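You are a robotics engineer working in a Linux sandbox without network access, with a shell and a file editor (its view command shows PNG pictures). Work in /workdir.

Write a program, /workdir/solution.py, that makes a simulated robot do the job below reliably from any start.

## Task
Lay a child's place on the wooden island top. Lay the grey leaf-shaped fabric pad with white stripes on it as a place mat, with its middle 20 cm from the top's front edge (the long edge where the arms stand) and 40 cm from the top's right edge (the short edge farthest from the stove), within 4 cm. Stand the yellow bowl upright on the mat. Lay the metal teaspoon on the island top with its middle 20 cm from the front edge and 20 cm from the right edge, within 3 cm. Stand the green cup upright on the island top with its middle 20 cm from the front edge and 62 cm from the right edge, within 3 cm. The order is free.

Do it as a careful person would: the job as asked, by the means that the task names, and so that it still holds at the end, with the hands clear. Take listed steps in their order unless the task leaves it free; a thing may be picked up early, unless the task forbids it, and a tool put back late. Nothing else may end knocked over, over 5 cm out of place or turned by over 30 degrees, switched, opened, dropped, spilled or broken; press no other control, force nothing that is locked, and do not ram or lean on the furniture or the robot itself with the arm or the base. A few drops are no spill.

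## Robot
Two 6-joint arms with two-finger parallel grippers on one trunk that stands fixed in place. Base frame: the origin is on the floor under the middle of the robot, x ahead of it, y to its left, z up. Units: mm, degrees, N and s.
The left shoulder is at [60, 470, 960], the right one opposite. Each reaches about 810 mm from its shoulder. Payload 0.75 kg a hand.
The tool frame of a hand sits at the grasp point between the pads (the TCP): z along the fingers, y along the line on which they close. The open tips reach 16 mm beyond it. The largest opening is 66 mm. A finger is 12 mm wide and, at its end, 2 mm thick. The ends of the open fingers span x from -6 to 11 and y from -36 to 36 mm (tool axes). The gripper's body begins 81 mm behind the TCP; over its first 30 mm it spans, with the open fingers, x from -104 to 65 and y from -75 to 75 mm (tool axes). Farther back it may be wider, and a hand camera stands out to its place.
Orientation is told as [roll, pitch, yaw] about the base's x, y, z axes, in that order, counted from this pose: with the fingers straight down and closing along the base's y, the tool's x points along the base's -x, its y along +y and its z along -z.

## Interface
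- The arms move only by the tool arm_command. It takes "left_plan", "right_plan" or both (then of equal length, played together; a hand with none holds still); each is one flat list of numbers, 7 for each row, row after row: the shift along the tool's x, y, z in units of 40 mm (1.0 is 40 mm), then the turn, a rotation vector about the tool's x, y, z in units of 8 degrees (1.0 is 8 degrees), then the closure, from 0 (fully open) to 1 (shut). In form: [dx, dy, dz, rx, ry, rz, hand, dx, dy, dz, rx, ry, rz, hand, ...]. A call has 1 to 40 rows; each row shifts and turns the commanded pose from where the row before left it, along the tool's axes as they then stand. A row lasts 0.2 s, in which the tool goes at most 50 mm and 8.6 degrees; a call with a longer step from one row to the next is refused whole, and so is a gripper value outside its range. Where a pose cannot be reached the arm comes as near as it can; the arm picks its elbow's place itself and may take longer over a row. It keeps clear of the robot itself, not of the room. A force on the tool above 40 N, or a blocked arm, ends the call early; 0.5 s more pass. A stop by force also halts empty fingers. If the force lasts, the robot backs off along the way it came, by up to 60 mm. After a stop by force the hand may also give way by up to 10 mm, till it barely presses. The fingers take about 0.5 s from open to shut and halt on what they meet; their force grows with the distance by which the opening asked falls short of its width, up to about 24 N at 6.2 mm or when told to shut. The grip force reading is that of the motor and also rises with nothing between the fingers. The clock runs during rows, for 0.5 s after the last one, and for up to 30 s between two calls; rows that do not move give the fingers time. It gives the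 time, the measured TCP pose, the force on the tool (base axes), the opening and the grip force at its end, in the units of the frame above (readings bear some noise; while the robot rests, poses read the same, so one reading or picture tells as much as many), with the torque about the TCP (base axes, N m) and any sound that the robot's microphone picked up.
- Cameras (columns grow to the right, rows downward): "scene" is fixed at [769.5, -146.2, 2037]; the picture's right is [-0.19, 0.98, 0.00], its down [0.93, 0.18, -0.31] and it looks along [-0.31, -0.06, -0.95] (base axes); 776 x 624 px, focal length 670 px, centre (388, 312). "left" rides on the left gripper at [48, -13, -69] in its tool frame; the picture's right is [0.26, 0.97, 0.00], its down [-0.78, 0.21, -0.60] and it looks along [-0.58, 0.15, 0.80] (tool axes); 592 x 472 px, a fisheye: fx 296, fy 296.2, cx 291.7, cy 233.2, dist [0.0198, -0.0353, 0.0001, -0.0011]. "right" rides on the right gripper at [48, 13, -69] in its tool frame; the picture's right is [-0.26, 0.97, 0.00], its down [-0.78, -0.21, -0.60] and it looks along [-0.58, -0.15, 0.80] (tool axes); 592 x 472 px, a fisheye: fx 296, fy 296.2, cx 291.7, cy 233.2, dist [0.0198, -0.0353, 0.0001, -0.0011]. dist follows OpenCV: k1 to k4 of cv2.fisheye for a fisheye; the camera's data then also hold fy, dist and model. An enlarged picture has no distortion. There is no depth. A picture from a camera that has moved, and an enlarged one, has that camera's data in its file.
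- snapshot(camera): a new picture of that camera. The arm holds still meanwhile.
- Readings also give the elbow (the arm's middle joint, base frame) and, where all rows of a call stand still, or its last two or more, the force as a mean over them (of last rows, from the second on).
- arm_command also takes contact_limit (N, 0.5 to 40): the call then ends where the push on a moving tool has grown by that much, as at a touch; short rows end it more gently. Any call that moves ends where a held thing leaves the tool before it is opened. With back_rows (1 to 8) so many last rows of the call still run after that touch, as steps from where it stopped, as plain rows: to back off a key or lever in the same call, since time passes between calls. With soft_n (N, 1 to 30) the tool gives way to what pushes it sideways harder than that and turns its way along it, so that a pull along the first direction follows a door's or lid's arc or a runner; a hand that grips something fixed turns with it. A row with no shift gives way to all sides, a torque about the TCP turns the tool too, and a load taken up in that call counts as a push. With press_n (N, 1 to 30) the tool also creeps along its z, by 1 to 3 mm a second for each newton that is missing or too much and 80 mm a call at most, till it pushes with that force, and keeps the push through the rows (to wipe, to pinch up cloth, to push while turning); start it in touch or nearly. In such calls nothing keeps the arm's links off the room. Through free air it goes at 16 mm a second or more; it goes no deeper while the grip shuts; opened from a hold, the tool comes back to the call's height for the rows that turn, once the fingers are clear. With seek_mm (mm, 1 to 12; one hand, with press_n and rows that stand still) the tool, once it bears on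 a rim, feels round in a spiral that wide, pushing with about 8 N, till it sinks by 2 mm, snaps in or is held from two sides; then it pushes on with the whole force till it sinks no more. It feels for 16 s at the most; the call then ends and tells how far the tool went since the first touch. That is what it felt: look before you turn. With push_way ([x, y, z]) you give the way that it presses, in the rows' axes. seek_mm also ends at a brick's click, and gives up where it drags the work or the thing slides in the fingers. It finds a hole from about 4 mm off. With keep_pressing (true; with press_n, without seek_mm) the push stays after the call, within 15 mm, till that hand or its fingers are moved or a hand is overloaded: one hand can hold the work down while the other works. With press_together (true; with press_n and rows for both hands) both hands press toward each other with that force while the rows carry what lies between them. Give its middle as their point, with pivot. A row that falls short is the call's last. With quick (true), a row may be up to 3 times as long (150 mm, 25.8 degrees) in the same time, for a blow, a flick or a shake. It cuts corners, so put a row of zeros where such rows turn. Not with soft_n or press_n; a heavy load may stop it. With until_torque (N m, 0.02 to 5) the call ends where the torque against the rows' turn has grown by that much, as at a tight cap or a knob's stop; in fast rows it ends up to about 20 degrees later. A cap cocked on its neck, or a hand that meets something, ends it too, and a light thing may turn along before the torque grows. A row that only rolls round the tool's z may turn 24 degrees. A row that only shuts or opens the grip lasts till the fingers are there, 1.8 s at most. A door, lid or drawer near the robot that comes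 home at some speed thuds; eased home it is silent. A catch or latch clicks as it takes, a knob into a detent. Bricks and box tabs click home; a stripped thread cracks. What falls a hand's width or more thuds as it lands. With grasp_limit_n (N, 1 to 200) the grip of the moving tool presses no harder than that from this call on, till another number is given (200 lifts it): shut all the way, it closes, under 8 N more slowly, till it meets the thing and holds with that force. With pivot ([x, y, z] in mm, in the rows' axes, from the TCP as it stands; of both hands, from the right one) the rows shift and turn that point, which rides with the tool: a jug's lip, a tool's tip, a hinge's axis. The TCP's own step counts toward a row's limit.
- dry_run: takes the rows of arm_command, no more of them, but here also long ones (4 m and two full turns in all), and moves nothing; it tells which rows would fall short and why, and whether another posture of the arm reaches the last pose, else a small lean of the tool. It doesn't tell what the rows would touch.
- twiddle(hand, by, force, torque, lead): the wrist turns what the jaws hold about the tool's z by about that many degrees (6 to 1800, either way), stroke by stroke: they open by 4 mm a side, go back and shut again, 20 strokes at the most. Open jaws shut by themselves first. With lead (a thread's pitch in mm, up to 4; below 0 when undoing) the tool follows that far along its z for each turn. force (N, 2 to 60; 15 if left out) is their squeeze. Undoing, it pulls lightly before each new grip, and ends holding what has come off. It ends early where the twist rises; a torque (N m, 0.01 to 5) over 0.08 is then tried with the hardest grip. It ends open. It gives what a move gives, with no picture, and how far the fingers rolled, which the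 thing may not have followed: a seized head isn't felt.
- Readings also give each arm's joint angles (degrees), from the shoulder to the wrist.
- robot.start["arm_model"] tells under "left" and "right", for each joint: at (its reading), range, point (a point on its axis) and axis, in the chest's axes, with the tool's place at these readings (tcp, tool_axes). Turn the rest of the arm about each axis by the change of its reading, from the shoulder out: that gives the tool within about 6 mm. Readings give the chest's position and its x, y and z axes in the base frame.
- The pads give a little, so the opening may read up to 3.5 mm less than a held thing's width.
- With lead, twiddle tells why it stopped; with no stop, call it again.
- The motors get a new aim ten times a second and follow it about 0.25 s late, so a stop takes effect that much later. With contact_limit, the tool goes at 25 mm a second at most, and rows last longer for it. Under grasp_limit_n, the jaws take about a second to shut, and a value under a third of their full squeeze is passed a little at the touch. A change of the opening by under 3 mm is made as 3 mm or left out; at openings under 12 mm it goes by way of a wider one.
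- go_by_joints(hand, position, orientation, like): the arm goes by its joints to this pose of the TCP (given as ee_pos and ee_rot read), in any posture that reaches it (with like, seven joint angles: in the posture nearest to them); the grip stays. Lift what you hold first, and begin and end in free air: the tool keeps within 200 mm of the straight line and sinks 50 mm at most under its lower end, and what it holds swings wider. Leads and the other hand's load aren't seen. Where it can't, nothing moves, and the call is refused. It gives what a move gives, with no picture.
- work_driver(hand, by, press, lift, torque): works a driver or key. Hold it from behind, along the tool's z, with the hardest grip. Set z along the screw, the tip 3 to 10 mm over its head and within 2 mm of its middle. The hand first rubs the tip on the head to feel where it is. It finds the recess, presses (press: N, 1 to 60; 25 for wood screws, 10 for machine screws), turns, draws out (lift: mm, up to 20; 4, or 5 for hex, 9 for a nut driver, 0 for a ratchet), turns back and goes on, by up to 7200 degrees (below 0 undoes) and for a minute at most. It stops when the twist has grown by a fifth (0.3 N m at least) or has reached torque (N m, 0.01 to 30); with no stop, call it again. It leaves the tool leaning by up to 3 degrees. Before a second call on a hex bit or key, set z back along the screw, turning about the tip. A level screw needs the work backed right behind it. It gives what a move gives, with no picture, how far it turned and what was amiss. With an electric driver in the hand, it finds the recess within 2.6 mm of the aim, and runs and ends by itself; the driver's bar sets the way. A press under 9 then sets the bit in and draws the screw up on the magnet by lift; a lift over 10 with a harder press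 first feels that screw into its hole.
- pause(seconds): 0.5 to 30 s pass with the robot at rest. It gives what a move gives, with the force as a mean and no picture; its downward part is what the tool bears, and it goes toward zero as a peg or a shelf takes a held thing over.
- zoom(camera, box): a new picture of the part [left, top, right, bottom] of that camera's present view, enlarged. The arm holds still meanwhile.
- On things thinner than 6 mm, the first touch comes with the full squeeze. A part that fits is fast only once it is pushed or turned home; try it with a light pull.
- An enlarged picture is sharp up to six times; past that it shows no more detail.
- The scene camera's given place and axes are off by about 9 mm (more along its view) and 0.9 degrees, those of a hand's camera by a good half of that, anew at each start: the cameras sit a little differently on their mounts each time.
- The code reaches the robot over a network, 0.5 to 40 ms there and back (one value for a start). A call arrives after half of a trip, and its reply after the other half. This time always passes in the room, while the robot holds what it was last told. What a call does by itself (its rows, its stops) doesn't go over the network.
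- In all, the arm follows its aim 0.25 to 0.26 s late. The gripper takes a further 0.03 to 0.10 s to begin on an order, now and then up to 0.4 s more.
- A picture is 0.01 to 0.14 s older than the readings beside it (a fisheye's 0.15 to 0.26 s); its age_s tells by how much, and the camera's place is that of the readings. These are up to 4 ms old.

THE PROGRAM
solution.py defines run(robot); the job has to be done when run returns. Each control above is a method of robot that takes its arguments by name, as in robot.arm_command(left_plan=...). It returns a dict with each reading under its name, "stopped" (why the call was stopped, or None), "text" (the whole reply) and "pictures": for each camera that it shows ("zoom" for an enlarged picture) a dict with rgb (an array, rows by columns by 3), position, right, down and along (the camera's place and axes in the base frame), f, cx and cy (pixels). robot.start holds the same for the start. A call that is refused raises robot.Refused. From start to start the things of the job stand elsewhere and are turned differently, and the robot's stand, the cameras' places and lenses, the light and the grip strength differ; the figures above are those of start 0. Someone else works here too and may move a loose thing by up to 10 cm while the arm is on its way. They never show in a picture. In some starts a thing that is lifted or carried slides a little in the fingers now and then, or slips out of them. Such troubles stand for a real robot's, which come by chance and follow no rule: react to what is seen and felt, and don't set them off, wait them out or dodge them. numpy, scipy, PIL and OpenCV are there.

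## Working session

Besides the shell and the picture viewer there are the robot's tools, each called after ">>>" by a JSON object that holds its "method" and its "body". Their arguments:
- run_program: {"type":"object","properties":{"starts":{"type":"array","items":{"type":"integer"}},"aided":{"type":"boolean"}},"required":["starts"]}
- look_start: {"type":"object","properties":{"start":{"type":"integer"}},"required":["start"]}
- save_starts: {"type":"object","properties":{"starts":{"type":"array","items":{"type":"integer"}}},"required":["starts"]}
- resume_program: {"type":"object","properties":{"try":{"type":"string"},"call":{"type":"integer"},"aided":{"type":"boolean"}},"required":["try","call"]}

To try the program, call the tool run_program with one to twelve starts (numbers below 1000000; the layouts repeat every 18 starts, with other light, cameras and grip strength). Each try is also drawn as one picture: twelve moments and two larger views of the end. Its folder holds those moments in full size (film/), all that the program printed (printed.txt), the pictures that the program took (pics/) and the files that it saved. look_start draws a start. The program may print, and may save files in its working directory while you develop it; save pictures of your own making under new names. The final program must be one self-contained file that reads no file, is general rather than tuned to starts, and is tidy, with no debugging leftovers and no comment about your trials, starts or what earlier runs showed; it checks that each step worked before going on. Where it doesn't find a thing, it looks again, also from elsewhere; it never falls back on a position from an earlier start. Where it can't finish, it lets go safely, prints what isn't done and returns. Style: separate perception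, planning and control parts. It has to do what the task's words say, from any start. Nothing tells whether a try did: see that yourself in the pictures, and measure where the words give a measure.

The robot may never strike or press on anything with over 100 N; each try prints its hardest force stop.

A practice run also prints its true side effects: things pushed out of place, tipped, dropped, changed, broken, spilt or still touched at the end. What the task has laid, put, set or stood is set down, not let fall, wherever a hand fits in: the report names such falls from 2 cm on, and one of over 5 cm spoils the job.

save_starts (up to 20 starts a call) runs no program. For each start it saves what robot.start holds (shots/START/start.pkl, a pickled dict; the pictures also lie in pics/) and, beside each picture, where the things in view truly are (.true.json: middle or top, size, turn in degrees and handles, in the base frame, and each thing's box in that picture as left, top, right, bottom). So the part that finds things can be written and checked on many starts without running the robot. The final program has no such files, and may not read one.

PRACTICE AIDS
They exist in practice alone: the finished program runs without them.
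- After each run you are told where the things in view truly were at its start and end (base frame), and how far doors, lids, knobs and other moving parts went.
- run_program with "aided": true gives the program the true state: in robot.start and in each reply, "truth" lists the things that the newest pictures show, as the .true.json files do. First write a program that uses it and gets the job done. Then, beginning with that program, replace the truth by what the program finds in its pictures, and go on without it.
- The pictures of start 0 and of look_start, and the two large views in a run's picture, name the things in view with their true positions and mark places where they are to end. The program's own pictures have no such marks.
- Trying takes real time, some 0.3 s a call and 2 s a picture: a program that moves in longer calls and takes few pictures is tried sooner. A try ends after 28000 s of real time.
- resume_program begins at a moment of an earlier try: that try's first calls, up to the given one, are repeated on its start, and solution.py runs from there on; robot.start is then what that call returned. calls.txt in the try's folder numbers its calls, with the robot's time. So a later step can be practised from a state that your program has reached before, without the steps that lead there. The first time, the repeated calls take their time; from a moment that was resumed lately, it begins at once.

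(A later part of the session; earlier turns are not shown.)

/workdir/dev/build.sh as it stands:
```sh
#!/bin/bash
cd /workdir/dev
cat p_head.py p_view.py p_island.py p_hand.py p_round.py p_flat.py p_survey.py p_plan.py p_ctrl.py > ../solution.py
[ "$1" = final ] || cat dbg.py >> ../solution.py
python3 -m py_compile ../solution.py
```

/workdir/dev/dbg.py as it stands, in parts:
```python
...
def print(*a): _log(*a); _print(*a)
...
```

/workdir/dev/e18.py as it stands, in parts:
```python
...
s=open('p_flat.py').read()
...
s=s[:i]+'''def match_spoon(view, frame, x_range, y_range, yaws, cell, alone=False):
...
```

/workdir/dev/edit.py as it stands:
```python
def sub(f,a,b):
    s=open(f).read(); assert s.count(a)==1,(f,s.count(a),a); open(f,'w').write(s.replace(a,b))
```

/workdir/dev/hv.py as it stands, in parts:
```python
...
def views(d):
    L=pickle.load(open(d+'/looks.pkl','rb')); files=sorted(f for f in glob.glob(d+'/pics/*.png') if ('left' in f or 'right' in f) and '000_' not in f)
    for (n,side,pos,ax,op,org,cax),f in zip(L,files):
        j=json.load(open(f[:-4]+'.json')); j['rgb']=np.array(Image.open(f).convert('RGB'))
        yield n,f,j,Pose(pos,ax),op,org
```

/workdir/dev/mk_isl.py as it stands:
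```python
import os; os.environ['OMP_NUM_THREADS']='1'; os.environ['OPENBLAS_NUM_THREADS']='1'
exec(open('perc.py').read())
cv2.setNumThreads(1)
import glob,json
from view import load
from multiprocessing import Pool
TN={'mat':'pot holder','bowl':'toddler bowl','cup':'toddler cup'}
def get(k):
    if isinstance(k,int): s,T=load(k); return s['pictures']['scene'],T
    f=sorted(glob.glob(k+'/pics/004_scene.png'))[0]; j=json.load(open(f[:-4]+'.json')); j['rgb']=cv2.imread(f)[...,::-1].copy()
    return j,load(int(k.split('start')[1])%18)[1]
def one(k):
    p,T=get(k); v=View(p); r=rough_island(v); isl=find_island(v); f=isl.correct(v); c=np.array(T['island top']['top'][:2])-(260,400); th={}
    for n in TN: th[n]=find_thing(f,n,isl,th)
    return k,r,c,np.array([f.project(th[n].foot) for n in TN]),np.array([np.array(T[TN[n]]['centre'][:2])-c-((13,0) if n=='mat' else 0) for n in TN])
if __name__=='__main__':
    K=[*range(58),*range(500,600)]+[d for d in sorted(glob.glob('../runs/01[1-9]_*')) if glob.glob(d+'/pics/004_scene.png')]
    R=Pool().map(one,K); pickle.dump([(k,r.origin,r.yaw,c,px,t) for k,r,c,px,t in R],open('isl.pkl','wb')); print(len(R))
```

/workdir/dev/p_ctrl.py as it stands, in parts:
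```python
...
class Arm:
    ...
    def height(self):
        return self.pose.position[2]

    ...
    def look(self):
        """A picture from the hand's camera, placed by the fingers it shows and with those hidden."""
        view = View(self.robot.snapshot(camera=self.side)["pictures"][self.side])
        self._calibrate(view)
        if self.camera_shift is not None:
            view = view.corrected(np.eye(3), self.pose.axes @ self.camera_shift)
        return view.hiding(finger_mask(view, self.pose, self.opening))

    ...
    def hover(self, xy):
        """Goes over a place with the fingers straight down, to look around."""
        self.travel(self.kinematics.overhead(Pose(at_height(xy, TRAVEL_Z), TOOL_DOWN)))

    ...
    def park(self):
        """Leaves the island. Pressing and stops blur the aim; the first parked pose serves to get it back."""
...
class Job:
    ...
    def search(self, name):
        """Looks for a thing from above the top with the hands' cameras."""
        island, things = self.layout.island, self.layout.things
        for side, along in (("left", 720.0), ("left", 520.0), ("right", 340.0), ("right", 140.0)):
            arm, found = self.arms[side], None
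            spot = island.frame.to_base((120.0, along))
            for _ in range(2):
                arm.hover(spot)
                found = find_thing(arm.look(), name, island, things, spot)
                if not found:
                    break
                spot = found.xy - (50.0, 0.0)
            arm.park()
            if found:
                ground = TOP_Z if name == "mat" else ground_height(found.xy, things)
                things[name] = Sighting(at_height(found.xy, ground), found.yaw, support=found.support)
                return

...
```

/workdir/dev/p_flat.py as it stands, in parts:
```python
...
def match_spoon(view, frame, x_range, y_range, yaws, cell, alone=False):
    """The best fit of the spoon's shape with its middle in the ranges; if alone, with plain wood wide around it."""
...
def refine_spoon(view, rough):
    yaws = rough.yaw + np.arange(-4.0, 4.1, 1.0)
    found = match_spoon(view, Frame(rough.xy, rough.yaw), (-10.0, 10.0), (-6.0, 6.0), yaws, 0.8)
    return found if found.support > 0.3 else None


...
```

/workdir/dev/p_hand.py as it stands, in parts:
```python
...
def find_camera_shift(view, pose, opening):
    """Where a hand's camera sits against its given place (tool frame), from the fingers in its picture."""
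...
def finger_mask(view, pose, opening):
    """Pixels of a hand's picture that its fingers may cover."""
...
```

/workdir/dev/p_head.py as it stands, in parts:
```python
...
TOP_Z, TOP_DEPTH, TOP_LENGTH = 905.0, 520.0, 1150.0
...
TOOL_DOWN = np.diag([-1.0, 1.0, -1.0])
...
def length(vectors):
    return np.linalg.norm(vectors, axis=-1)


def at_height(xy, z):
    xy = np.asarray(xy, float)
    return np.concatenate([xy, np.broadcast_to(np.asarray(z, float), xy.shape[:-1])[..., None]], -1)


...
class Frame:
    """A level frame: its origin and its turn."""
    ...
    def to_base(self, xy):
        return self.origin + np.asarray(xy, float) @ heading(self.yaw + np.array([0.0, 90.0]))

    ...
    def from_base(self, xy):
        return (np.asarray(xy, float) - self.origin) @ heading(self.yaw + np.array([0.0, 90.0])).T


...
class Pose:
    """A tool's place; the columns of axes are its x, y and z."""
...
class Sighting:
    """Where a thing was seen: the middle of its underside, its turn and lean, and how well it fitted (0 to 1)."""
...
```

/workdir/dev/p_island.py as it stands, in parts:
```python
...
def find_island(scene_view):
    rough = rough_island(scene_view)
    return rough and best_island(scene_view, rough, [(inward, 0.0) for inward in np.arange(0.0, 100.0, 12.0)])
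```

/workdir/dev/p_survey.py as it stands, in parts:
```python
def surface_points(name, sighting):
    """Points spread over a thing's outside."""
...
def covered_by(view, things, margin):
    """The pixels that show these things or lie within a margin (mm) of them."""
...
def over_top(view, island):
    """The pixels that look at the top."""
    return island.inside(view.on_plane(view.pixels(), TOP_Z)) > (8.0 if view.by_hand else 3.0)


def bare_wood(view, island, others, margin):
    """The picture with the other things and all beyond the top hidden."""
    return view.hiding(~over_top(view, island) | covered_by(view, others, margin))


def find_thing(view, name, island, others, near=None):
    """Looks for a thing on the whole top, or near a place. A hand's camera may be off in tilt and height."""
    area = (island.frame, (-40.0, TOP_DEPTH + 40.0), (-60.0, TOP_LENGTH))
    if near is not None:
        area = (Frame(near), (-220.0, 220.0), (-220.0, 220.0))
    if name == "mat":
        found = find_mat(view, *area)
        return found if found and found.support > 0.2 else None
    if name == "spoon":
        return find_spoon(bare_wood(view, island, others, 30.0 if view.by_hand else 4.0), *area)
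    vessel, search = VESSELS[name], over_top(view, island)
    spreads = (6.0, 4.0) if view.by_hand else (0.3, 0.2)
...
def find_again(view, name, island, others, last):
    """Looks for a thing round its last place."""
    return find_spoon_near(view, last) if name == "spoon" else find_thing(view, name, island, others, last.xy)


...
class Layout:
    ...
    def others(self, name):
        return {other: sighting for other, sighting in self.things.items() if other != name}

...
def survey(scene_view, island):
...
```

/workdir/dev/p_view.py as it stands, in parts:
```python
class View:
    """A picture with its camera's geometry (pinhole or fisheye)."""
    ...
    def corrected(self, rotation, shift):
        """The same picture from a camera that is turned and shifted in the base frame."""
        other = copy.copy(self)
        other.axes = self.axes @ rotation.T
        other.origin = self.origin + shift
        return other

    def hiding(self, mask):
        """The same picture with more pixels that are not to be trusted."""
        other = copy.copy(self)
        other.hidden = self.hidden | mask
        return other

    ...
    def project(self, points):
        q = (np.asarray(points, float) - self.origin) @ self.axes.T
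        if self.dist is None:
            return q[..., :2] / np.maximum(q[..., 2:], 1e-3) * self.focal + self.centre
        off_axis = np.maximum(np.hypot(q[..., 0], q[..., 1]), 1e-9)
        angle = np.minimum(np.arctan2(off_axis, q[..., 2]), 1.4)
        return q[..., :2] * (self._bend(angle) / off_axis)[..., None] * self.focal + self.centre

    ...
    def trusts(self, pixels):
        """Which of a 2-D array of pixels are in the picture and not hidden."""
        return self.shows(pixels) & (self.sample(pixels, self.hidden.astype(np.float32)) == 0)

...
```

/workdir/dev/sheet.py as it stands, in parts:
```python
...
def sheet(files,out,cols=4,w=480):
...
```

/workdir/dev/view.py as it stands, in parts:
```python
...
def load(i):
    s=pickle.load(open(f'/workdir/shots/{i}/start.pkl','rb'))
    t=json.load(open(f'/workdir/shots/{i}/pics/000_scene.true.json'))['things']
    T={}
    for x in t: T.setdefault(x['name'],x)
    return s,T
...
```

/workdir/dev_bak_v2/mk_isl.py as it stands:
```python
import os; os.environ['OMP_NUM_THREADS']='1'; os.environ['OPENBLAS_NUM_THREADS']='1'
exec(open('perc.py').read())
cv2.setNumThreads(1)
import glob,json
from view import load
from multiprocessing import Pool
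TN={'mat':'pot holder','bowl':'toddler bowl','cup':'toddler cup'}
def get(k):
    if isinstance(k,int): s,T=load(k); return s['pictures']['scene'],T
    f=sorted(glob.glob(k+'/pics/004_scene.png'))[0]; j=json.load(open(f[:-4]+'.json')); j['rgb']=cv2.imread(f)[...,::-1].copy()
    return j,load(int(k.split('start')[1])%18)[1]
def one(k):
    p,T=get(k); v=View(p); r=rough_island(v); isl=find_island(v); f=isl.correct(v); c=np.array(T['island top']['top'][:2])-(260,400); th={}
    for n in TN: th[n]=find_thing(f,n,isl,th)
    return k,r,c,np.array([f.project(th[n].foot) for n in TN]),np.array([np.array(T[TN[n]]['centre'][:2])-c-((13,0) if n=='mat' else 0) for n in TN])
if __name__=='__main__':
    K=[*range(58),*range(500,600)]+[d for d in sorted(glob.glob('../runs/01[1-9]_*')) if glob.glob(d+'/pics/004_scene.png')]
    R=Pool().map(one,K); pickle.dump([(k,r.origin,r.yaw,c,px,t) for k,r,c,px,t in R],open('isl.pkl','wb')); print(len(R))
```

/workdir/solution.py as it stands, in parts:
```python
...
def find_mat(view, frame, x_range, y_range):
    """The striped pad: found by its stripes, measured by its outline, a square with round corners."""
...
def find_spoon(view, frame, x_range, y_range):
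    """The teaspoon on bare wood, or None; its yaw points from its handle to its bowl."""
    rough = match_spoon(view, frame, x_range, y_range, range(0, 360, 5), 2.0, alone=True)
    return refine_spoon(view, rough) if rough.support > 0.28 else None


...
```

>>> {"method": "run_program", "body": {"starts": [3,8], "aided": true}}

```text
start 3: the program ran to its end; ended at 288 s after 146 calls; force stops 0; side effects: none; picture: runs/023_start3/film.png
truly, at the start (base frame, mm): pot holder middle [490.0, -200.0, 914.0], turned 90.0 degrees; island top top [510.0, -40.0, 905.0], turned 90.0 degrees; toddler bowl middle [323.0, 189.0, 928.0], turned -137.0 degrees; teaspoon middle [289.0, -389.0, 912.0], turned 90.0 degrees; toddler cup middle [487.0, 259.0, 948.0], turned 42.0 degrees; toddler cup middle [680.0, 10.0, 948.0], turned 90.0 degrees; baby bottle middle [442.0, 465.0, 980.0], turned -30.0 degrees
truly, at the end (base frame, mm): pot holder middle [458.0, -32.0, 915.0], turned 90.0 degrees; island top top [510.0, -40.0, 905.0], turned 90.0 degrees; toddler bowl middle [432.0, -44.0, 944.0], turned 159.0 degrees; teaspoon middle [289.0, -389.0, 912.0], turned 90.0 degrees; toddler cup middle [451.0, 186.0, 948.0], turned 47.0 degrees; baby bottle middle [442.0, 465.0, 980.0], turned -30.0 degrees
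TEST cut [np.float64(301.3529384009769), np.float64(253.88138504780298)] [510.0, -40.0, 905.0]
Done: the mat is 4 mm from its goal.
Done: the bowl is 20 mm from its goal.
Done: the cup is 2 mm from its goal.
Not done: the spoon is 216 mm from its goal.

start 8: the program ran to its end; ended at 387 s after 199 calls; force stops 0; side effects: none; picture: runs/023_start8/film.png
truly, at the start (base frame, mm): pot holder middle [490.0, -150.0, 914.0], turned 90.0 degrees; island top top [510.0, 10.0, 905.0], turned 90.0 degrees; toddler bowl middle [386.0, 217.0, 928.0], turned 170.0 degrees; teaspoon middle [313.0, -318.0, 912.0], turned 90.0 degrees; toddler cup middle [351.0, 343.0, 948.0], turned 52.0 degrees
truly, at the end (base frame, mm): pot holder middle [462.0, 16.0, 914.0], turned 89.0 degrees; island top top [510.0, 10.0, 905.0], turned 90.0 degrees; toddler bowl middle [454.0, 13.0, 945.0], turned 133.0 degrees; teaspoon middle [454.0, -194.0, 912.0], turned 2.0 degrees; toddler cup middle [451.0, 226.0, 948.0], turned 44.0 degrees
TEST cut [np.float64(385.1536137800566), np.float64(385.1536137800566)] [510.0, 10.0, 905.0]
Starting over with the cup: the cup isn't where it was.
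Done: the mat is 4 mm from its goal.
Done: the bowl is 5 mm from its goal.
Done: the cup is 1 mm from its goal.
Done: the spoon is 6 mm from its goal.
```

```bash
cd /workdir/runs && ls 023_start3 023_start8 && grep -v '^    lag' 023_start3/log.txt | grep -v '^  \.[0-9]* t' | cut -c1-220 | head -120; echo; grep -E 'RIGHT|MOVE' 023_start8/log.txt | cut -c1-200
```

```text
023_start3:
calls.txt
film
film.png
log.txt
looks.pkl
pics
printed.txt
solution.py

023_start8:
calls.txt
film
film.png
log.txt
looks.pkl
pics
printed.txt
solution.py
  .3 scene holder[490,-200,914]t89y90 bowl[323,189,928]t0y-137 teaspoon[289,-389,912]t0y90 cup[487,259,948]t0y42
TEST cut [np.float64(301.3529384009769), np.float64(253.88138504780298)] [510.0, -40.0, 905.0]
  .5 right holder[490,-200,914]t89y90 bowl[323,189,928]t0y-137 teaspoon[289,-389,912]t0y90 cup[487,259,948]t0y42
  see mat scene [ 469.6 -216.4  905. ] yaw0 lean[0. 0.] sup0.87
  wide mat hand [ 469.6 -204.3  905. ] yaw0 lean[0. 0.] sup0.66
  RIGHT EDGE [ 240.2 -401.9] -> [ 239.9 -449.3]
  see mat scene [ 469.2 -216.3  905. ] yaw0 lean[0. 0.] sup0.88
  see bowl scene [317.1 174.6 905. ] yaw0 lean[0. 0.] sup0.99
  see cup scene [479.3 243.9 905. ] yaw0 lean[-0.1  0. ] sup0.97
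  see spoon scene None
  .7 scene holder[490,-200,914]t89y90 bowl[323,189,928]t0y-137 teaspoon[289,-389,912]t0y90 cup[487,259,948]t0y42
  see mat scene [ 469.5 -216.1  905. ] yaw0 lean[0. 0.] sup0.88
  see bowl scene [317.2 174.6 905. ] yaw0 lean[0. 0.] sup0.99
  see cup scene [479.3 243.9 905. ] yaw0 lean[-0.1  0. ] sup0.97
  see spoon scene None
  .8 scene holder[490,-200,914]t89y90 bowl[323,189,928]t0y-137 teaspoon[289,-389,912]t0y90 cup[487,259,948]t0y42
  see mat scene [ 469.3 -216.3  905. ] yaw0 lean[0. 0.] sup0.86
  see bowl scene [317.2 174.6 905. ] yaw0 lean[0. 0.] sup0.99
  see cup scene [479.3 243.8 905. ] yaw0 lean[-0.1  0. ] sup0.98
  see spoon scene None
  .10 left holder[490,-200,914]t89y90 bowl[323,189,928]t0y-137 teaspoon[289,-389,912]t0y90 cup[487,259,948]t0y42
  wide spoon hand None
  .13 left holder[490,-200,914]t89y90 bowl[323,189,928]t0y-137 teaspoon[289,-389,912]t0y90 cup[487,259,948]t0y42
  wide spoon hand None
  .16 right holder[490,-200,914]t89y90 bowl[323,189,928]t0y-137 teaspoon[289,-389,912]t0y90 cup[487,259,948]t0y42
  wide spoon hand None
  .19 right holder[490,-200,914]t89y90 bowl[323,189,928]t0y-137 teaspoon[289,-389,912]t0y90 cup[487,259,948]t0y42
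  wide spoon hand [ 290.4 -388.8  905. ] yaw90 lean[0. 0.] sup0.56
  .21 right holder[490,-200,914]t89y90 bowl[323,189,928]t0y-137 teaspoon[289,-389,912]t0y90 cup[487,259,948]t0y42
  wide spoon hand [ 252.  -188.8  905. ] yaw90 lean[0. 0.] sup0.57
MOVE mat right grasp [ 465.1 -219.8  938. ] z[ 2.6  2.2 -9.4] release [438.2 -54.1 938. ] z[ 2.6  2.2 -9.4] post [array([165.,  49., -13.]), array([84., 58., 10.])]
  .24 right holder[490,-200,914]t89y90 bowl[323,189,928]t0y-137 teaspoon[289,-389,912]t0y90 cup[487,259,948]t0y42
  wide mat hand [ 473.5 -215.3  905. ] yaw0 lean[0. 0.] sup0.47
  see mat hand [ 473.5 -215.3  905. ] yaw0 lean[0. 0.] sup0.47
  .26 right holder[490,-200,914]t89y90 bowl[323,189,928]t0y-137 teaspoon[289,-389,912]t0y90 cup[487,259,948]t0y42
  wide mat hand [ 467.5 -213.6  905. ] yaw0 lean[0. 0.] sup0.30
  see mat hand [ 467.5 -213.6  905. ] yaw0 lean[0. 0.] sup0.30
  .37 scene holder[459,-31,914]t89y90 bowl[323,189,928]t0y-137 teaspoon[289,-389,912]t0y90 cup[487,259,948]t0y42
  see mat scene [438.2 -48.2 905. ] yaw0 lean[0. 0.] sup0.87
  see bowl scene [317.2 174.6 905. ] yaw0 lean[0. 0.] sup0.99
  see cup scene [479.3 243.8 905. ] yaw0 lean[-0.1  0. ] sup0.97
  see spoon scene None
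  .38 scene holder[459,-31,914]t89y90 bowl[323,189,928]t0y-137 teaspoon[289,-389,912]t0y90 cup[487,259,948]t0y42
  see mat scene [438.3 -48.1 905. ] yaw0 lean[0. 0.] sup0.87
  see bowl scene [317.1 174.7 905. ] yaw0 lean[0. 0.] sup1.00
  see cup scene [479.3 243.7 905. ] yaw0 lean[-0.1  0. ] sup0.96
  see spoon scene None
  .39 scene holder[459,-31,914]t89y90 bowl[323,189,928]t0y-137 teaspoon[289,-389,912]t0y90 cup[487,259,948]t0y42
  see mat scene [438.3 -48.3 905. ] yaw0 lean[0. 0.] sup0.87
  see bowl scene [317.2 174.6 905. ] yaw0 lean[0. 0.] sup1.00
  see cup scene [479.3 243.8 905. ] yaw0 lean[-0.1  0. ] sup0.96
  see spoon scene None
  .41 left holder[459,-31,914]t89y90 bowl[323,189,928]t0y-137 teaspoon[289,-389,912]t0y90 cup[487,259,948]t0y42
  wide spoon hand None
  .44 left holder[459,-31,914]t89y90 bowl[323,189,928]t0y-137 teaspoon[289,-389,912]t0y90 cup[487,259,948]t0y42
  wide spoon hand None
  .47 right holder[459,-31,914]t89y90 bowl[323,189,928]t0y-137 teaspoon[289,-389,912]t0y90 cup[487,259,948]t0y42
  wide spoon hand None
  .50 right holder[459,-31,914]t89y90 bowl[323,189,928]t0y-137 teaspoon[289,-389,912]t0y90 cup[487,259,948]t0y42
  wide spoon hand [ 291.2 -390.4  905. ] yaw90 lean[0. 0.] sup0.57
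  .52 right holder[459,-31,914]t89y90 bowl[323,189,928]t0y-137 teaspoon[289,-389,912]t0y90 cup[487,259,948]t0y42
  wide spoon hand [ 252.  -188.4  905. ] yaw90 lean[0. 0.] sup0.57
MOVE bowl left grasp [278.3 135.7 944.3] z[ 5.  -1.2 -8.6] release [385.2 -34.  962.3] z[ 1.4 -4.9 -8.6] post [array([239.,  48., -40.]), array([74., 52., 61.])]
  .55 left holder[459,-31,914]t89y90 bowl[323,189,928]t0y-137 teaspoon[289,-389,912]t0y90 cup[487,259,948]t0y42
  wide bowl hand [313.1 178.8 906.2] yaw0 lean[-1.1 -1.8] sup0.87
  see bowl hand [313.1 178.8 906.2] yaw0 lean[-1.1 -1.8] sup0.87
  .57 left holder[459,-31,914]t89y90 bowl[323,189,928]t0y-137 teaspoon[289,-389,912]t0y90 cup[487,259,948]t0y42
  wide bowl hand [312.3 182.5 903.8] yaw0 lean[-1.  -1.3] sup0.92
  see bowl hand [312.3 182.5 903.8] yaw0 lean[-1.  -1.3] sup0.92
  .59 left holder[459,-31,914]t89y90 bowl[323,189,928]t0y-137 teaspoon[289,-389,912]t0y90 cup[487,259,948]t0y42
  wide bowl hand [312.8 183.5 902.8] yaw0 lean[-0.9 -1. ] sup0.88
  see bowl hand [312.8 183.5 902.8] yaw0 lean[-0.9 -1. ] sup0.88
  .64 left holder[459,-31,914]t89y90 bowl[320,187,931]t5y-137 teaspoon[289,-389,912]t0y90 cup[487,259,948]t0y42
  .66 left holder[459,-31,914]t89y90 bowl[319,191,961]t6y-136 teaspoon[289,-389,912]t0y90 cup[487,259,948]t0y42
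HELD bowl [310.6 186.9 935.5] droop 0.0 4.6
  .68 left holder[459,-31,914]t89y90 bowl[327,171,972]t5y-141 teaspoon[289,-389,912]t0y90 cup[487,259,948]t0y42
HELD bowl [318.5 166.9 946.4] droop 0.0 4.6
  .70 left holder[459,-31,914]t89y90 bowl[337,153,965]t5y-147 teaspoon[289,-389,912]t0y90 cup[487,259,948]t0y42
HELD bowl [329.6 148.8 940.1] droop 0.0 4.6
  .72 left holder[459,-31,914]t89y90 bowl[356,115,962]t5y-157 teaspoon[289,-389,912]t0y90 cup[487,259,948]t0y42
HELD bowl [349.1 111.7 939. ] droop 0.0 4.6
  .74 left holder[459,-31,914]t89y90 bowl[375,75,961]t5y-167 teaspoon[289,-389,912]t0y90 cup[487,259,948]t0y42
HELD bowl [368.9  73.2 938.6] droop 0.0 4.6
  .76 left holder[459,-31,914]t89y90 bowl[403,17,960]t4y177 teaspoon[289,-389,912]t0y90 cup[487,259,948]t0y42
HELD bowl [399.1  16.2 939.4] droop 0.0 4.6
  .78 left holder[459,-31,914]t89y90 bowl[432,-40,959]t4y162 teaspoon[289,-389,912]t0y90 cup[487,259,948]t0y42
HELD bowl [430.8 -40.3 939.3] droop 0.0 4.6
  .88 scene holder[458,-32,915]t88y90 bowl[432,-44,944]t7y159 teaspoon[289,-389,912]t0y90 cup[487,259,948]t0y42
  see mat scene [432.9 -39.8 905. ] yaw0 lean[0. 0.] sup0.59
  see bowl scene [417.5 -52.5 923. ] yaw0 lean[ 0. -0.] sup1.00
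  see cup scene [473.5 253.3 905. ] yaw0 lean[-0.  0.] sup0.99
  see spoon scene None
  .89 scene holder[458,-32,915]t88y90 bowl[432,-44,944]t7y159 teaspoon[289,-389,912]t0y90 cup[487,259,948]t0y42
  see mat scene [433.  -39.9 905. ] yaw0 lean[0. 0.] sup0.60
  see bowl scene [417.6 -52.5 923. ] yaw0 lean[ 0. -0.] sup1.00
  see cup scene [473.5 253.3 905. ] yaw0 lean[-0.  0.] sup1.00
  see spoon scene None
  .90 scene holder[458,-32,915]t88y90 bowl[432,-44,944]t7y159 teaspoon[289,-389,912]t0y90 cup[487,259,948]t0y42
  see mat scene [433.  -39.9 905. ] yaw0 lean[0. 0.] sup0.60
  see bowl scene [417.5 -52.5 923. ] yaw0 lean[ 0. -0.] sup1.00
  see cup scene [473.5 253.2 905. ] yaw0 lean[-0.  0.] sup0.99
  see spoon scene None
  .92 left holder[458,-32,915]t88y90 bowl[432,-44,944]t7y159 teaspoon[289,-389,912]t0y90 cup[487,259,948]t0y42
  wide spoon hand [255.  380.2 905. ] yaw-89 lean[0. 0.] sup0.53
  .94 left holder[458,-32,915]t88y90 bowl[432,-44,944]t7y159 teaspoon[289,-389,912]t0y90 cup[487,259,948]t0y42
  wide spoon hand [246.6 176.2 905. ] yaw90 lean[0. 0.] sup0.41
MOVE cup left grasp [447.7 238.3 981. ] z[  0.7   0.4 -10. ] release [412.2 163.2 981. ] z[  0.7   0.4 -10. ] post [array([110.,  79.,  27.]), array([94., 81., 17.])]
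  .97 left holder[458,-32,915]t88y90 bowl[432,-44,944]t7y159 teaspoon[289,-389,912]t0y90 cup[487,259,948]t0y42
  wide cup hand [487.3 249.6 911. ] yaw0 lean[-1.7 -0.8] sup1.00
  see cup hand [487.3 249.6 911. ] yaw0 lean[-1.7 -0.8] sup1.00
  .99 left holder[458,-32,915]t88y90 bowl[432,-44,944]t7y159 teaspoon[289,-389,912]t0y90 cup[487,259,948]t0y42
  wide cup hand [486.1 251.8 908.5] yaw0 lean[-1.7 -0.9] sup0.88
  see cup hand [486.1 251.8 908.5] yaw0 lean[-1.7 -0.9] sup0.88
  .101 left holder[458,-32,915]t88y90 bowl[432,-44,944]t7y159 teaspoon[289,-389,912]t0y90 cup[487,259,948]t0y42
  wide cup hand [486.3 252.1 909. ] yaw0 lean[-1.9 -1. ] sup0.83
  see cup hand [486.3 252.1 909. ] yaw0 lean[-1.9 -1. ] sup0.83
  .106 left holder[458,-32,915]t88y90 bowl[432,-44,944]t7y159 teaspoon[289,-389,912]t0y90 cup[486,262,948]t1y48
  .108 left holder[458,-32,915]t88y90 bowl[432,-44,944]t7y159 teaspoon[289,-389,912]t0y90 cup[484,263,962]t1y48
HELD cup [482.4 255.5 918.5] droop 0.0 1.7
  .110 left holder[458,-32,915]t88y90 bowl[432,-44,944]t7y159 teaspoon[289,-389,912]t0y90 cup[483,252,967]t1y47

  RIGHT EDGE [ 240.5 -338. ] -> [ 240.8 -396.5]
MOVE mat right grasp [ 463.3 -165.   936.9] z[ 3.5  3.5 -8.7] release [433.2  -1.2 936.9] z[ 3.5  3.5 -8.7] post [array([172.,  36., -15.]), array([84., 46., 11.])]
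MOVE bowl left grasp [321.7 199.6 944.3] z[ 2.8  0.8 -9.6] release [392.4  37.5 962.3] z[ 2.5 -1.5 -9.6] post [array([213.,  61.,  13.]), array([77., 67., 63.])]
MOVE cup left grasp [333.7 327.1 981. ] z[  0.4   0.7 -10. ] release [434.2 211.2 981. ] z[  0.4   0.7 -10. ] post [array([227.,  74.,  -2.]), array([99., 83., -7.])]
MOVE cup left grasp [309.  304.9 981. ] z[ -0.4  -0.7 -10. ] release [464.  262.8 981. ] z[ -0.4  -0.7 -10. ] post [array([235.,  73.,   1.]), array([100.,  82.,   5.])]
MOVE spoon right grasp [ 311.7 -311.6  921. ] z[  0.   0. -10.] release [ 451.7 -187.7  921. ] z[  0.   0. -10.] post [array([268.,  62., -55.]), array([97., 75., 36.])]
```

View /workdir/runs/023_start3/film.png

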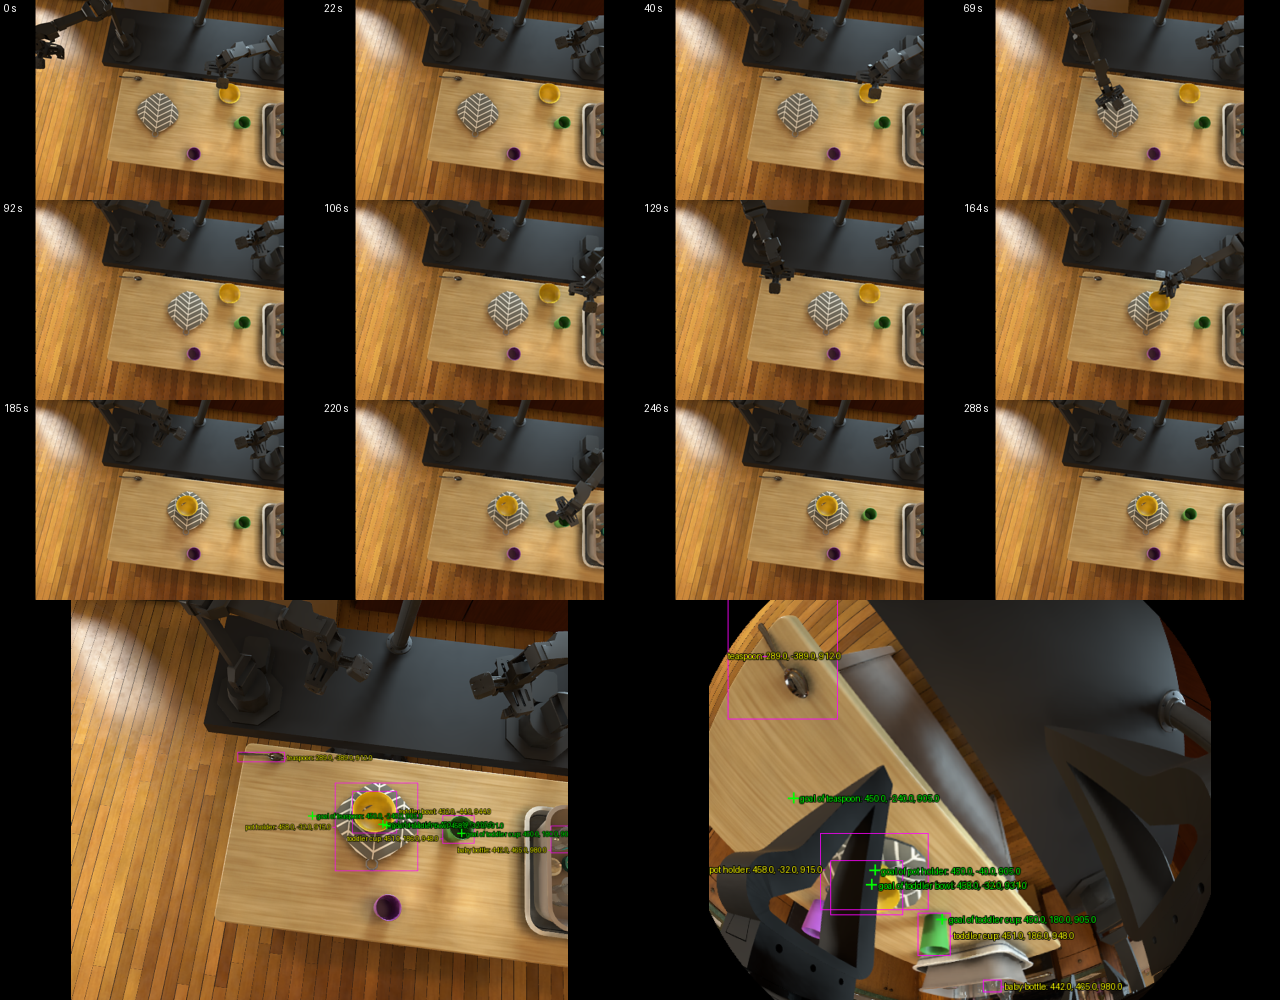

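```bash
cd /workdir/dev && ls ../runs/023_start3/pics | head -60 | tr '\n' ' '; cat t_s4.py; cat t_spoon2.py; cat view.py | head -40
```

```text
000_left.json 000_left.png 000_right.json 000_right.png 000_scene.json 000_scene.png 004_scene.json 004_scene.png 006_right.json 006_right.png 009_scene.json 009_scene.png 010_scene.json 010_scene.png 013_left.json 013_left.png 017_left.json 017_left.png 021_right.json 021_right.png 025_right.json 025_right.png 027_right.json 027_right.png 031_right.json 031_right.png 034_right.json 034_right.png 049_scene.json 049_scene.png 050_scene.json 050_scene.png 051_scene.json 051_scene.png 054_left.json 054_left.png 058_left.json 058_left.png 062_right.json 062_right.png 066_right.json 066_right.png 068_right.json 068_right.png 072_left.json 072_left.png 074_left.json 074_left.png 077_left.json 077_left.png 082_left.json 082_left.png 085_left.json 085_left.png 087_left.json 087_left.png 089_left.json 089_left.png 091_left.json 091_left.png exec(open('perc.py').read())
from view import load
from sheet import sheet
ims=[]
for i in (16,20,39,51):
    s,T=load(i); v=View(s['pictures']['scene']); c=np.array(T['island top']['top'][:2])-(260,400)
    isl=find_island(v);L=survey(v,isl); f=L.things.get('spoon')
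    print(i,f and (isl.frame.from_base(f.xy)-(np.array(T['teaspoon']['centre'][:2])-c),f.support,f.yaw))
    im=s['pictures']['scene']['rgb'][...,::-1].copy()
    if f: cv2.circle(im,tuple(isl.correct(v).project(f.foot).astype(int)),4,(0,0,255),-1)
    ims.append(im)
sheet(ims,'/workdir/tmp/s.png',2,700)
import os; os.environ['OMP_NUM_THREADS']='1'; os.environ['OPENBLAS_NUM_THREADS']='1'
import sys,re; sys.path.insert(0,'/workdir/dev')
from hv import *
cv2.setNumThreads(1)
from multiprocessing import Pool
def scores(plan,yaws):
    image=strangeness(plan); x,y=kernel_grid(80.,plan.cell); best=0
    for yaw in yaws:
        c,s=heading(yaw-plan.frame.yaw); al,ac=c*x+s*y,c*y-s*x
        h,b,w,a=spoon_parts(al,ac); ring=grown(h|w,13)&~grown(h|w,4)
        def con(inn,out): return np.maximum(correlate(image,averaging(inn)-averaging(out)),0)
        sc=np.sqrt(con(h,b)*con(w,a)); r=correlate(image,averaging(ring))
        best=np.maximum(best,np.array([sc,sc-r,sc-0.5*r]))
    return best
def one(d):
    L=open(d+'/log.txt').read(); out=[]
    S={}
    for m in re.finditer(r'\.(\d+) (?:left|right) (.*)\n(?:  wide.*\n)?  see spoon hand',L):
        q=re.search(r'teaspoon\[([^\]]*)\]t\S+?y(\S+)',m[2])
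        if q: S[int(m[1])]=(np.array([float(x) for x in q[1].split(',')]),float(q[2]))
    for n,f,j,pose,op,org in views(d):
        if n in S:
            t,yaw=S[n]; v=View(j); v.origin=org; v=v.hiding(finger_mask(v,pose,op)); r=[]
            plan=PlanView(v,Frame(t[:2],yaw),(-190,190),(-190,190),TOP_Z+SPOON_HEIGHT,2.)
            for sc in scores(plan,yaw+np.arange(-20,21,5)):
                D=length(plan.xy-t[:2])
                c=peak_cell(sc*(D<32)); loc=plan.frame.from_base(plan.xy)-plan.frame.from_base(plan.xy[c])
                off=(np.abs(loc[...,1])>12)|(np.abs(loc[...,0])>35)
                r+=[sc[c],(sc*off*(D<80)).max(),(sc*off*(D<110)).max()]
            out.append((d[-11:],n,r))
    return out
R=sum(Pool().map(one,sorted(glob.glob('/workdir/runs/01[12345]_*'))),[])
A=np.array([r[2] for r in R]); np.set_printoptions(precision=2); print(len(A))
for k,nm in enumerate(('plain','ring','half ring')):
    print(nm,'true',np.percentile(A[:,3*k],[0,2,10,50]),'false',np.percentile(A[:,3*k+1],[50,90,98,100]),np.percentile(A[:,3*k+2],[50,90,98,100]),'gap',np.sort(A[:,3*k]-A[:,3*k+2])[:6])
import cv2, numpy as np, pickle, json
from scipy.spatial.transform import Rotation
class View:
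    def __init__(self, pic):
        self.rgb = np.ascontiguousarray(pic["rgb"])
        self.origin = np.array(pic["position"], float)
        axes = np.array([pic["right"], pic["down"], pic["along"]], float)
        u, _, vt = np.linalg.svd(axes)
        self.axes = u @ vt
        self.focal = np.array([pic["f"], pic.get("fy", pic["f"])], float)
        self.centre = np.array([pic["cx"], pic["cy"]], float)
        self.dist = np.array(pic["dist"], float) if pic.get("model") == "fisheye" else None
    def _bend(self, t):
        return t * np.polyval([*self.dist[::-1], 1.0], t * t)
    def project(self, pts):
        q = (np.asarray(pts, float) - self.origin) @ self.axes.T
        if self.dist is None:
            return q[..., :2] / np.maximum(q[..., 2:], 1e-6) * self.focal + self.centre
        r = np.maximum(np.hypot(q[..., 0], q[..., 1]), 1e-9)
        t = np.minimum(np.arctan2(r, q[..., 2]), 1.4)
        return q[..., :2] * (self._bend(t) / r)[..., None] * self.focal + self.centre
    def rays(self, px):
        q = (np.asarray(px, float) - self.centre) / self.focal
        r = np.maximum(np.hypot(q[..., 0], q[..., 1]), 1e-9)
        if self.dist is None: t = np.arctan(r)
        else:
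            grid = np.linspace(0, 1.4, 200); t = np.interp(r, self._bend(grid), grid)
        return np.concatenate([q * (np.sin(t) / r)[..., None], np.cos(t)[..., None]], -1) @ self.axes
    def on_plane(self, px, z):
        d = self.rays(px)
        return (self.origin + d * ((z - self.origin[2]) / d[..., 2:]))[..., :2]
def load(i):
    s=pickle.load(open(f'/workdir/shots/{i}/start.pkl','rb'))
    t=json.load(open(f'/workdir/shots/{i}/pics/000_scene.true.json'))['things']
    T={}
    for x in t: T.setdefault(x['name'],x)
    return s,T
def ortho(v,x0,x1,y0,y1,z,res):
    X,Y=np.meshgrid(np.arange(x0,x1,res),np.arange(y0,y1,res),indexing='ij')
    px=v.project(np.stack([X,Y,np.full_like(X,z,dtype=float)],-1)).astype(np.float32)
```

```bash
cd /workdir/dev && cat hv.py sheet.py && cat > t_srch.py <<'E'
import sys,re; sys.path.insert(0,'/workdir/dev')
from hv import *
from sheet import sheet
d='/workdir/runs/023_start3'; ims=[]
S={19:(290.4,-388.8,90),21:(252,-188.8,90),92:(255,380.2,-89),94:(246.6,176.2,90)}
for n,f,j,pose,op,org in views(d):
    if n in S:
        v=View(j); v.origin=org; im=j['rgb'][...,::-1].copy(); x,y,yaw=S[n]
        for p in v.project(surface_points('spoon',Sighting(np.array([x,y,905.]),yaw))): cv2.circle(im,tuple(p.astype(int)),1,(0,0,255),-1)
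        ims.append(im)
sheet(ims,'/workdir/tmp/s.png',2,592)
E
python3 t_srch.py
```

```text
"""hand views of a run, with the program's camera correction"""
import pickle,json,glob,numpy as np,sys
from PIL import Image
exec(open('/workdir/dev/perc.py').read())
def views(d):
    L=pickle.load(open(d+'/looks.pkl','rb')); files=sorted(f for f in glob.glob(d+'/pics/*.png') if ('left' in f or 'right' in f) and '000_' not in f)
    for (n,side,pos,ax,op,org,cax),f in zip(L,files):
        j=json.load(open(f[:-4]+'.json')); j['rgb']=np.array(Image.open(f).convert('RGB'))
        yield n,f,j,Pose(pos,ax),op,org
import sys,cv2,glob,numpy as np
def sheet(files,out,cols=4,w=480):
    ims=[]
    for f in files:
        im=cv2.imread(f) if isinstance(f,str) else f
        im=cv2.resize(im,(w,int(w*0.8)),interpolation=cv2.INTER_AREA)
        if isinstance(f,str): cv2.putText(im,f.split('/')[-1][:-4],(5,18),0,.6,(0,0,255),2)
        ims.append(im)
    while len(ims)%cols: ims.append(ims[0]*0)
    cv2.imwrite(out,np.vstack([np.hstack(ims[i:i+cols]) for i in range(0,len(ims),cols)]))
if __name__=='__main__':
    sheet(sys.argv[4:],sys.argv[1],int(sys.argv[2]),int(sys.argv[3]))
```

View /workdir/tmp/s.png

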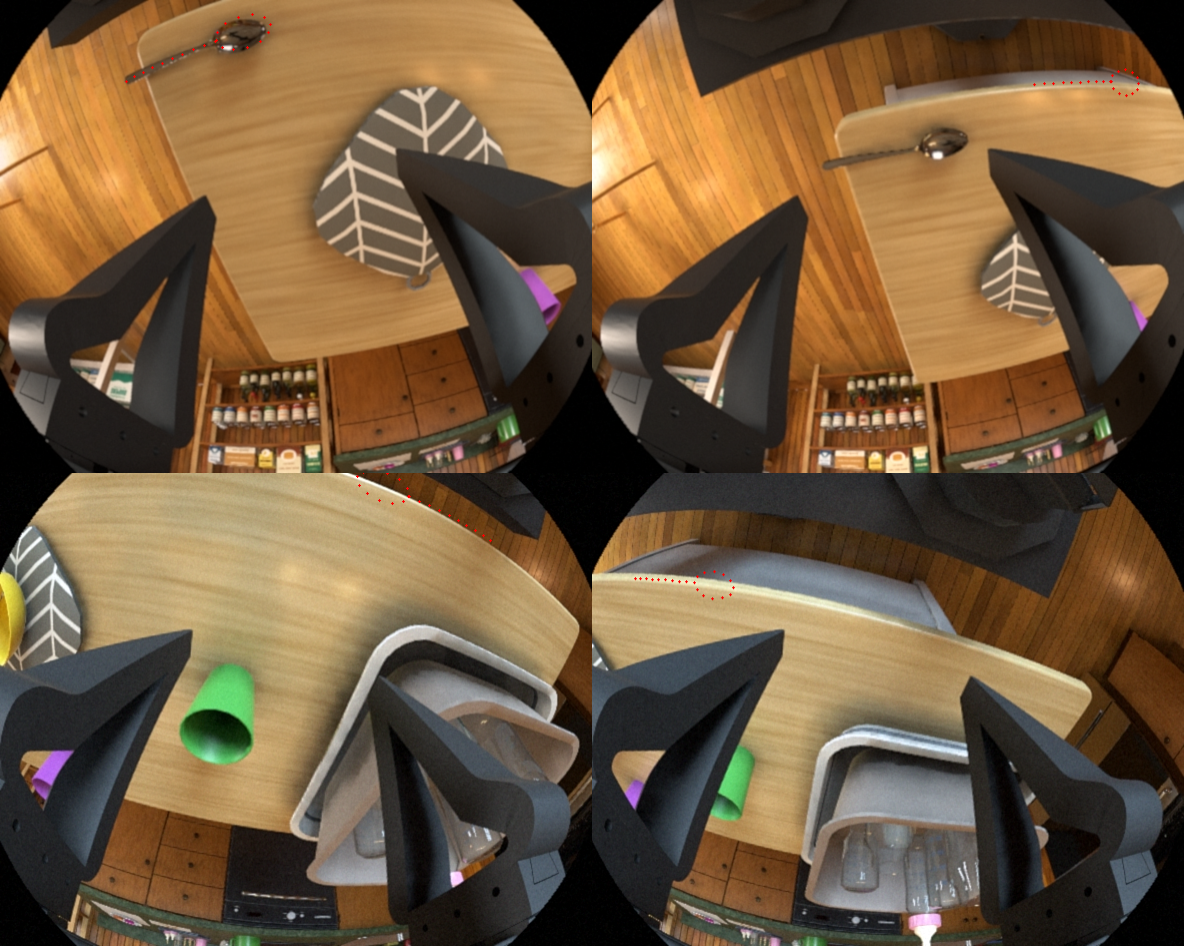

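```bash
cd /workdir/dev && cat > t_srch2.py <<'E'
exec(open('mk_isl.py').read().split('def one')[0])
def one(k):
    s,T=load(k); c=np.array(T['island top']['top'][:2])-(260,400); sv=View(s['pictures']['scene']); isl=find_island(sv)
    if not isl: return []
    L=survey(sv,isl); others=L.others('spoon'); true=isl.frame.to_base(np.array(T['teaspoon']['centre'][:2])-c); out=[]
    for side in ('left','right'):
        pos=np.array(s[side+'_ee_pos']); loc=isl.frame.from_base(pos[:2])
        if not(-60<loc[1]<900): continue
        pose=Pose(pos,Rotation.from_euler('xyz',s[side+'_ee_rot'],degrees=True).as_matrix()@TOOL_DOWN); v=View(s['pictures'][side])
        sh=find_camera_shift(v,pose,66.)
        if sh is not None: v=v.corrected(np.eye(3),pose.axes@sh)
        v=v.hiding(finger_mask(v,pose,66.))
        px=v.project(surface_points('spoon',Sighting(at_height(true,TOP_Z),T['teaspoon']['yaw'])))
        vis=v.trusts(px[None]).mean()*(np.abs(true-pos[:2]).max()<215)
        lo,hi=np.maximum(loc-220,20),np.minimum(loc+220,(TOP_DEPTH-20,TOP_LENGTH-20))
        r=[]
        for view,area in ((bare_wood(v,isl,others,30.),(Frame(pos[:2]),(-220,220),(-220,220))),(v.hiding(covered_by(v,others,30.)),(isl.frame,*zip(lo,hi)))):
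            f=match_spoon(view,*area,range(0,360,5),2.0,alone=True); g=refine_spoon(view,f) if f.support>0 else None
            r+=[f.support,length(f.xy-true),g.support if g else 0]
        out.append((k,side,vis,*r,*isl.frame.from_base(f.xy)))
    return out
if __name__=='__main__':
    R=sum(Pool().map(one,[*range(58),*range(500,560)]),[]); pickle.dump(R,open('srch.pkl','wb'))
    A=np.array([r[2:] for r in R]); np.set_printoptions(precision=2); print(len(A),'visible',(A[:,0]>.9).sum())
    for k,nm in enumerate(('masked','raw')):
        s,d,g=A[:,1+3*k:4+3*k].T; ok=(s>.28)&(g>.3)
        print(nm,'true found',(ok&(d<45)&(A[:,0]>.9)).sum(),'false',(ok&(d>=45)).sum(),'true s',np.percentile(s[(d<45)&(A[:,0]>.9)],[0,10,50]),'false s',np.percentile(s[d>=45],[50,90,100]))
    for r in R:
        if (r[6]>.25 and r[7]>=45) or (r[2]>.9 and (r[7]>=45 or r[6]<.33)): print(r[:2],np.array(r[2:]))
E
time timeout 575 python3 t_srch2.py
```

```text
190 visible 66
masked true found 61 false 57 true s [0.29 0.51 0.58] false s [0.3  0.47 0.62]
raw true found 62 false 3 true s [0.17 0.37 0.54] false s [0.12 0.24 0.42]
(20, 'left') [  0.     0.36 488.     0.33   0.27 171.55   0.35  98.   305.8 ]
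(29, 'right') [  1.     0.46 329.8    0.55   0.17  20.65   0.56  44.   126.48]
(36, 'left') [  0.     0.35 148.45   0.56   0.37 147.72   0.56  72.   341.55]
(506, 'left') [  0.     0.36 194.11   0.49   0.38 194.61   0.49 108.   327.87]
(515, 'right') [  1.     0.5   37.36   0.64   0.28  37.48   0.62  34.   146.47]
(520, 'right') [  1.     0.58  18.13   0.68   0.33 184.07   0.   194.    92.6 ]
(523, 'right') [  1.     0.53  28.73   0.6    0.42 215.94   0.   210.    61.75]
(533, 'right') [  1.     0.55  37.1    0.66   0.21  37.04   0.59  22.   144.37]
(536, 'left') [  0.     0.46 456.74   0.     0.26 538.29   0.44  22.   740.92]
(543, 'right') [ 1.    0.29  4.25  0.44  0.29  5.2   0.64 34.   49.59]
(547, 'left') [  0.     0.43 362.29   0.53   0.34 555.02   0.55  38.   724.93]
(551, 'right') [  1.     0.56  19.48   0.65   0.32  15.78   0.62  30.   124.49]
real	7m30.672s
user	13m30.901s
sys	0m8.367s
```

```bash
cd /workdir/dev && cat > e23.py <<'E'
from edit import sub
sub('p_survey.py','''def bare_wood(view, island, others, margin):
    """The picture with the other things and all beyond the top hidden."""
    return view.hiding(~over_top(view, island) | covered_by(view, others, margin))


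def find_thing(view, name, island, others, near=None):
    """Looks for a thing on the whole top, or near a place. A hand's camera may be off in tilt and height."""
    area = (island.frame, (-40.0, TOP_DEPTH + 40.0), (-60.0, TOP_LENGTH))
    if near is not None:
        area = (Frame(near), (-220.0, 220.0), (-220.0, 220.0))
    if name == "mat":
        found = find_mat(view, *area)
        return found if found and found.support > 0.2 else None
    if name == "spoon":
        return find_spoon(bare_wood(view, island, others, 30.0 if view.by_hand else 4.0), *area)
''','''def find_spoon_by_hand(view, island, others, near):
    """A hand's camera is too far off to hide all beyond the top: a strip left over would pass for the handle."""
    local, limits = island.frame.from_base(near), np.array([TOP_DEPTH, TOP_LENGTH])
    ranges = zip(np.maximum(local - 220.0, 20.0), np.minimum(local + 220.0, limits - 20.0))
    return find_spoon(view.hiding(covered_by(view, others, 30.0)), island.frame, *ranges)


def find_thing(view, name, island, others, near=None):
    """Looks for a thing on the whole top, or near a place. A hand's camera may be off in tilt and height."""
    area = (island.frame, (-40.0, TOP_DEPTH + 40.0), (-60.0, TOP_LENGTH))
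    if near is not None:
        area = (Frame(near), (-220.0, 220.0), (-220.0, 220.0))
    if name == "mat":
        found = find_mat(view, *area)
        return found if found and found.support > 0.2 else None
    if name == "spoon" and view.by_hand:
        return find_spoon_by_hand(view, island, others, near)
    if name == "spoon":
        return find_spoon(view.hiding(~over_top(view, island) | covered_by(view, others, 4.0)), *area)
''')
sub('p_ctrl.py','''        """Looks for a thing from above the top with the hands' cameras."""
        island, things = self.layout.island, self.layout.things
        for side, along in (("left", 720.0), ("left", 520.0), ("right", 340.0), ("right", 140.0)):
            arm, found = self.arms[side], None
            spot = island.frame.to_base((120.0, along))
            for _ in range(2):
                arm.hover(spot)
                found = find_thing(arm.look(), name, island, things, spot)
                if not found:
                    break
                spot = found.xy - (50.0, 0.0)
            arm.park()
''','''        """Looks for a thing from above the top with the hands' cameras; a find has to hold from a second place."""
        island, things = self.layout.island, self.layout.things
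        for side, along in (("right", 120.0), ("right", 330.0), ("left", 520.0), ("left", 720.0)):
            arm, spot = self.arms[side], island.frame.to_base((100.0, along))
            arm.hover(spot)
            found = find_thing(arm.look(), name, island, things, spot)
            if found:
                arm.hover(found.xy - (50.0, 0.0))
                found = find_again(arm.look(), name, island, things, found)
            arm.park()
''')
E
PYTHONPATH=. python3 e23.py && ./build.sh && grep -n bare_wood ../solution.py
```

```text
(no output)
```

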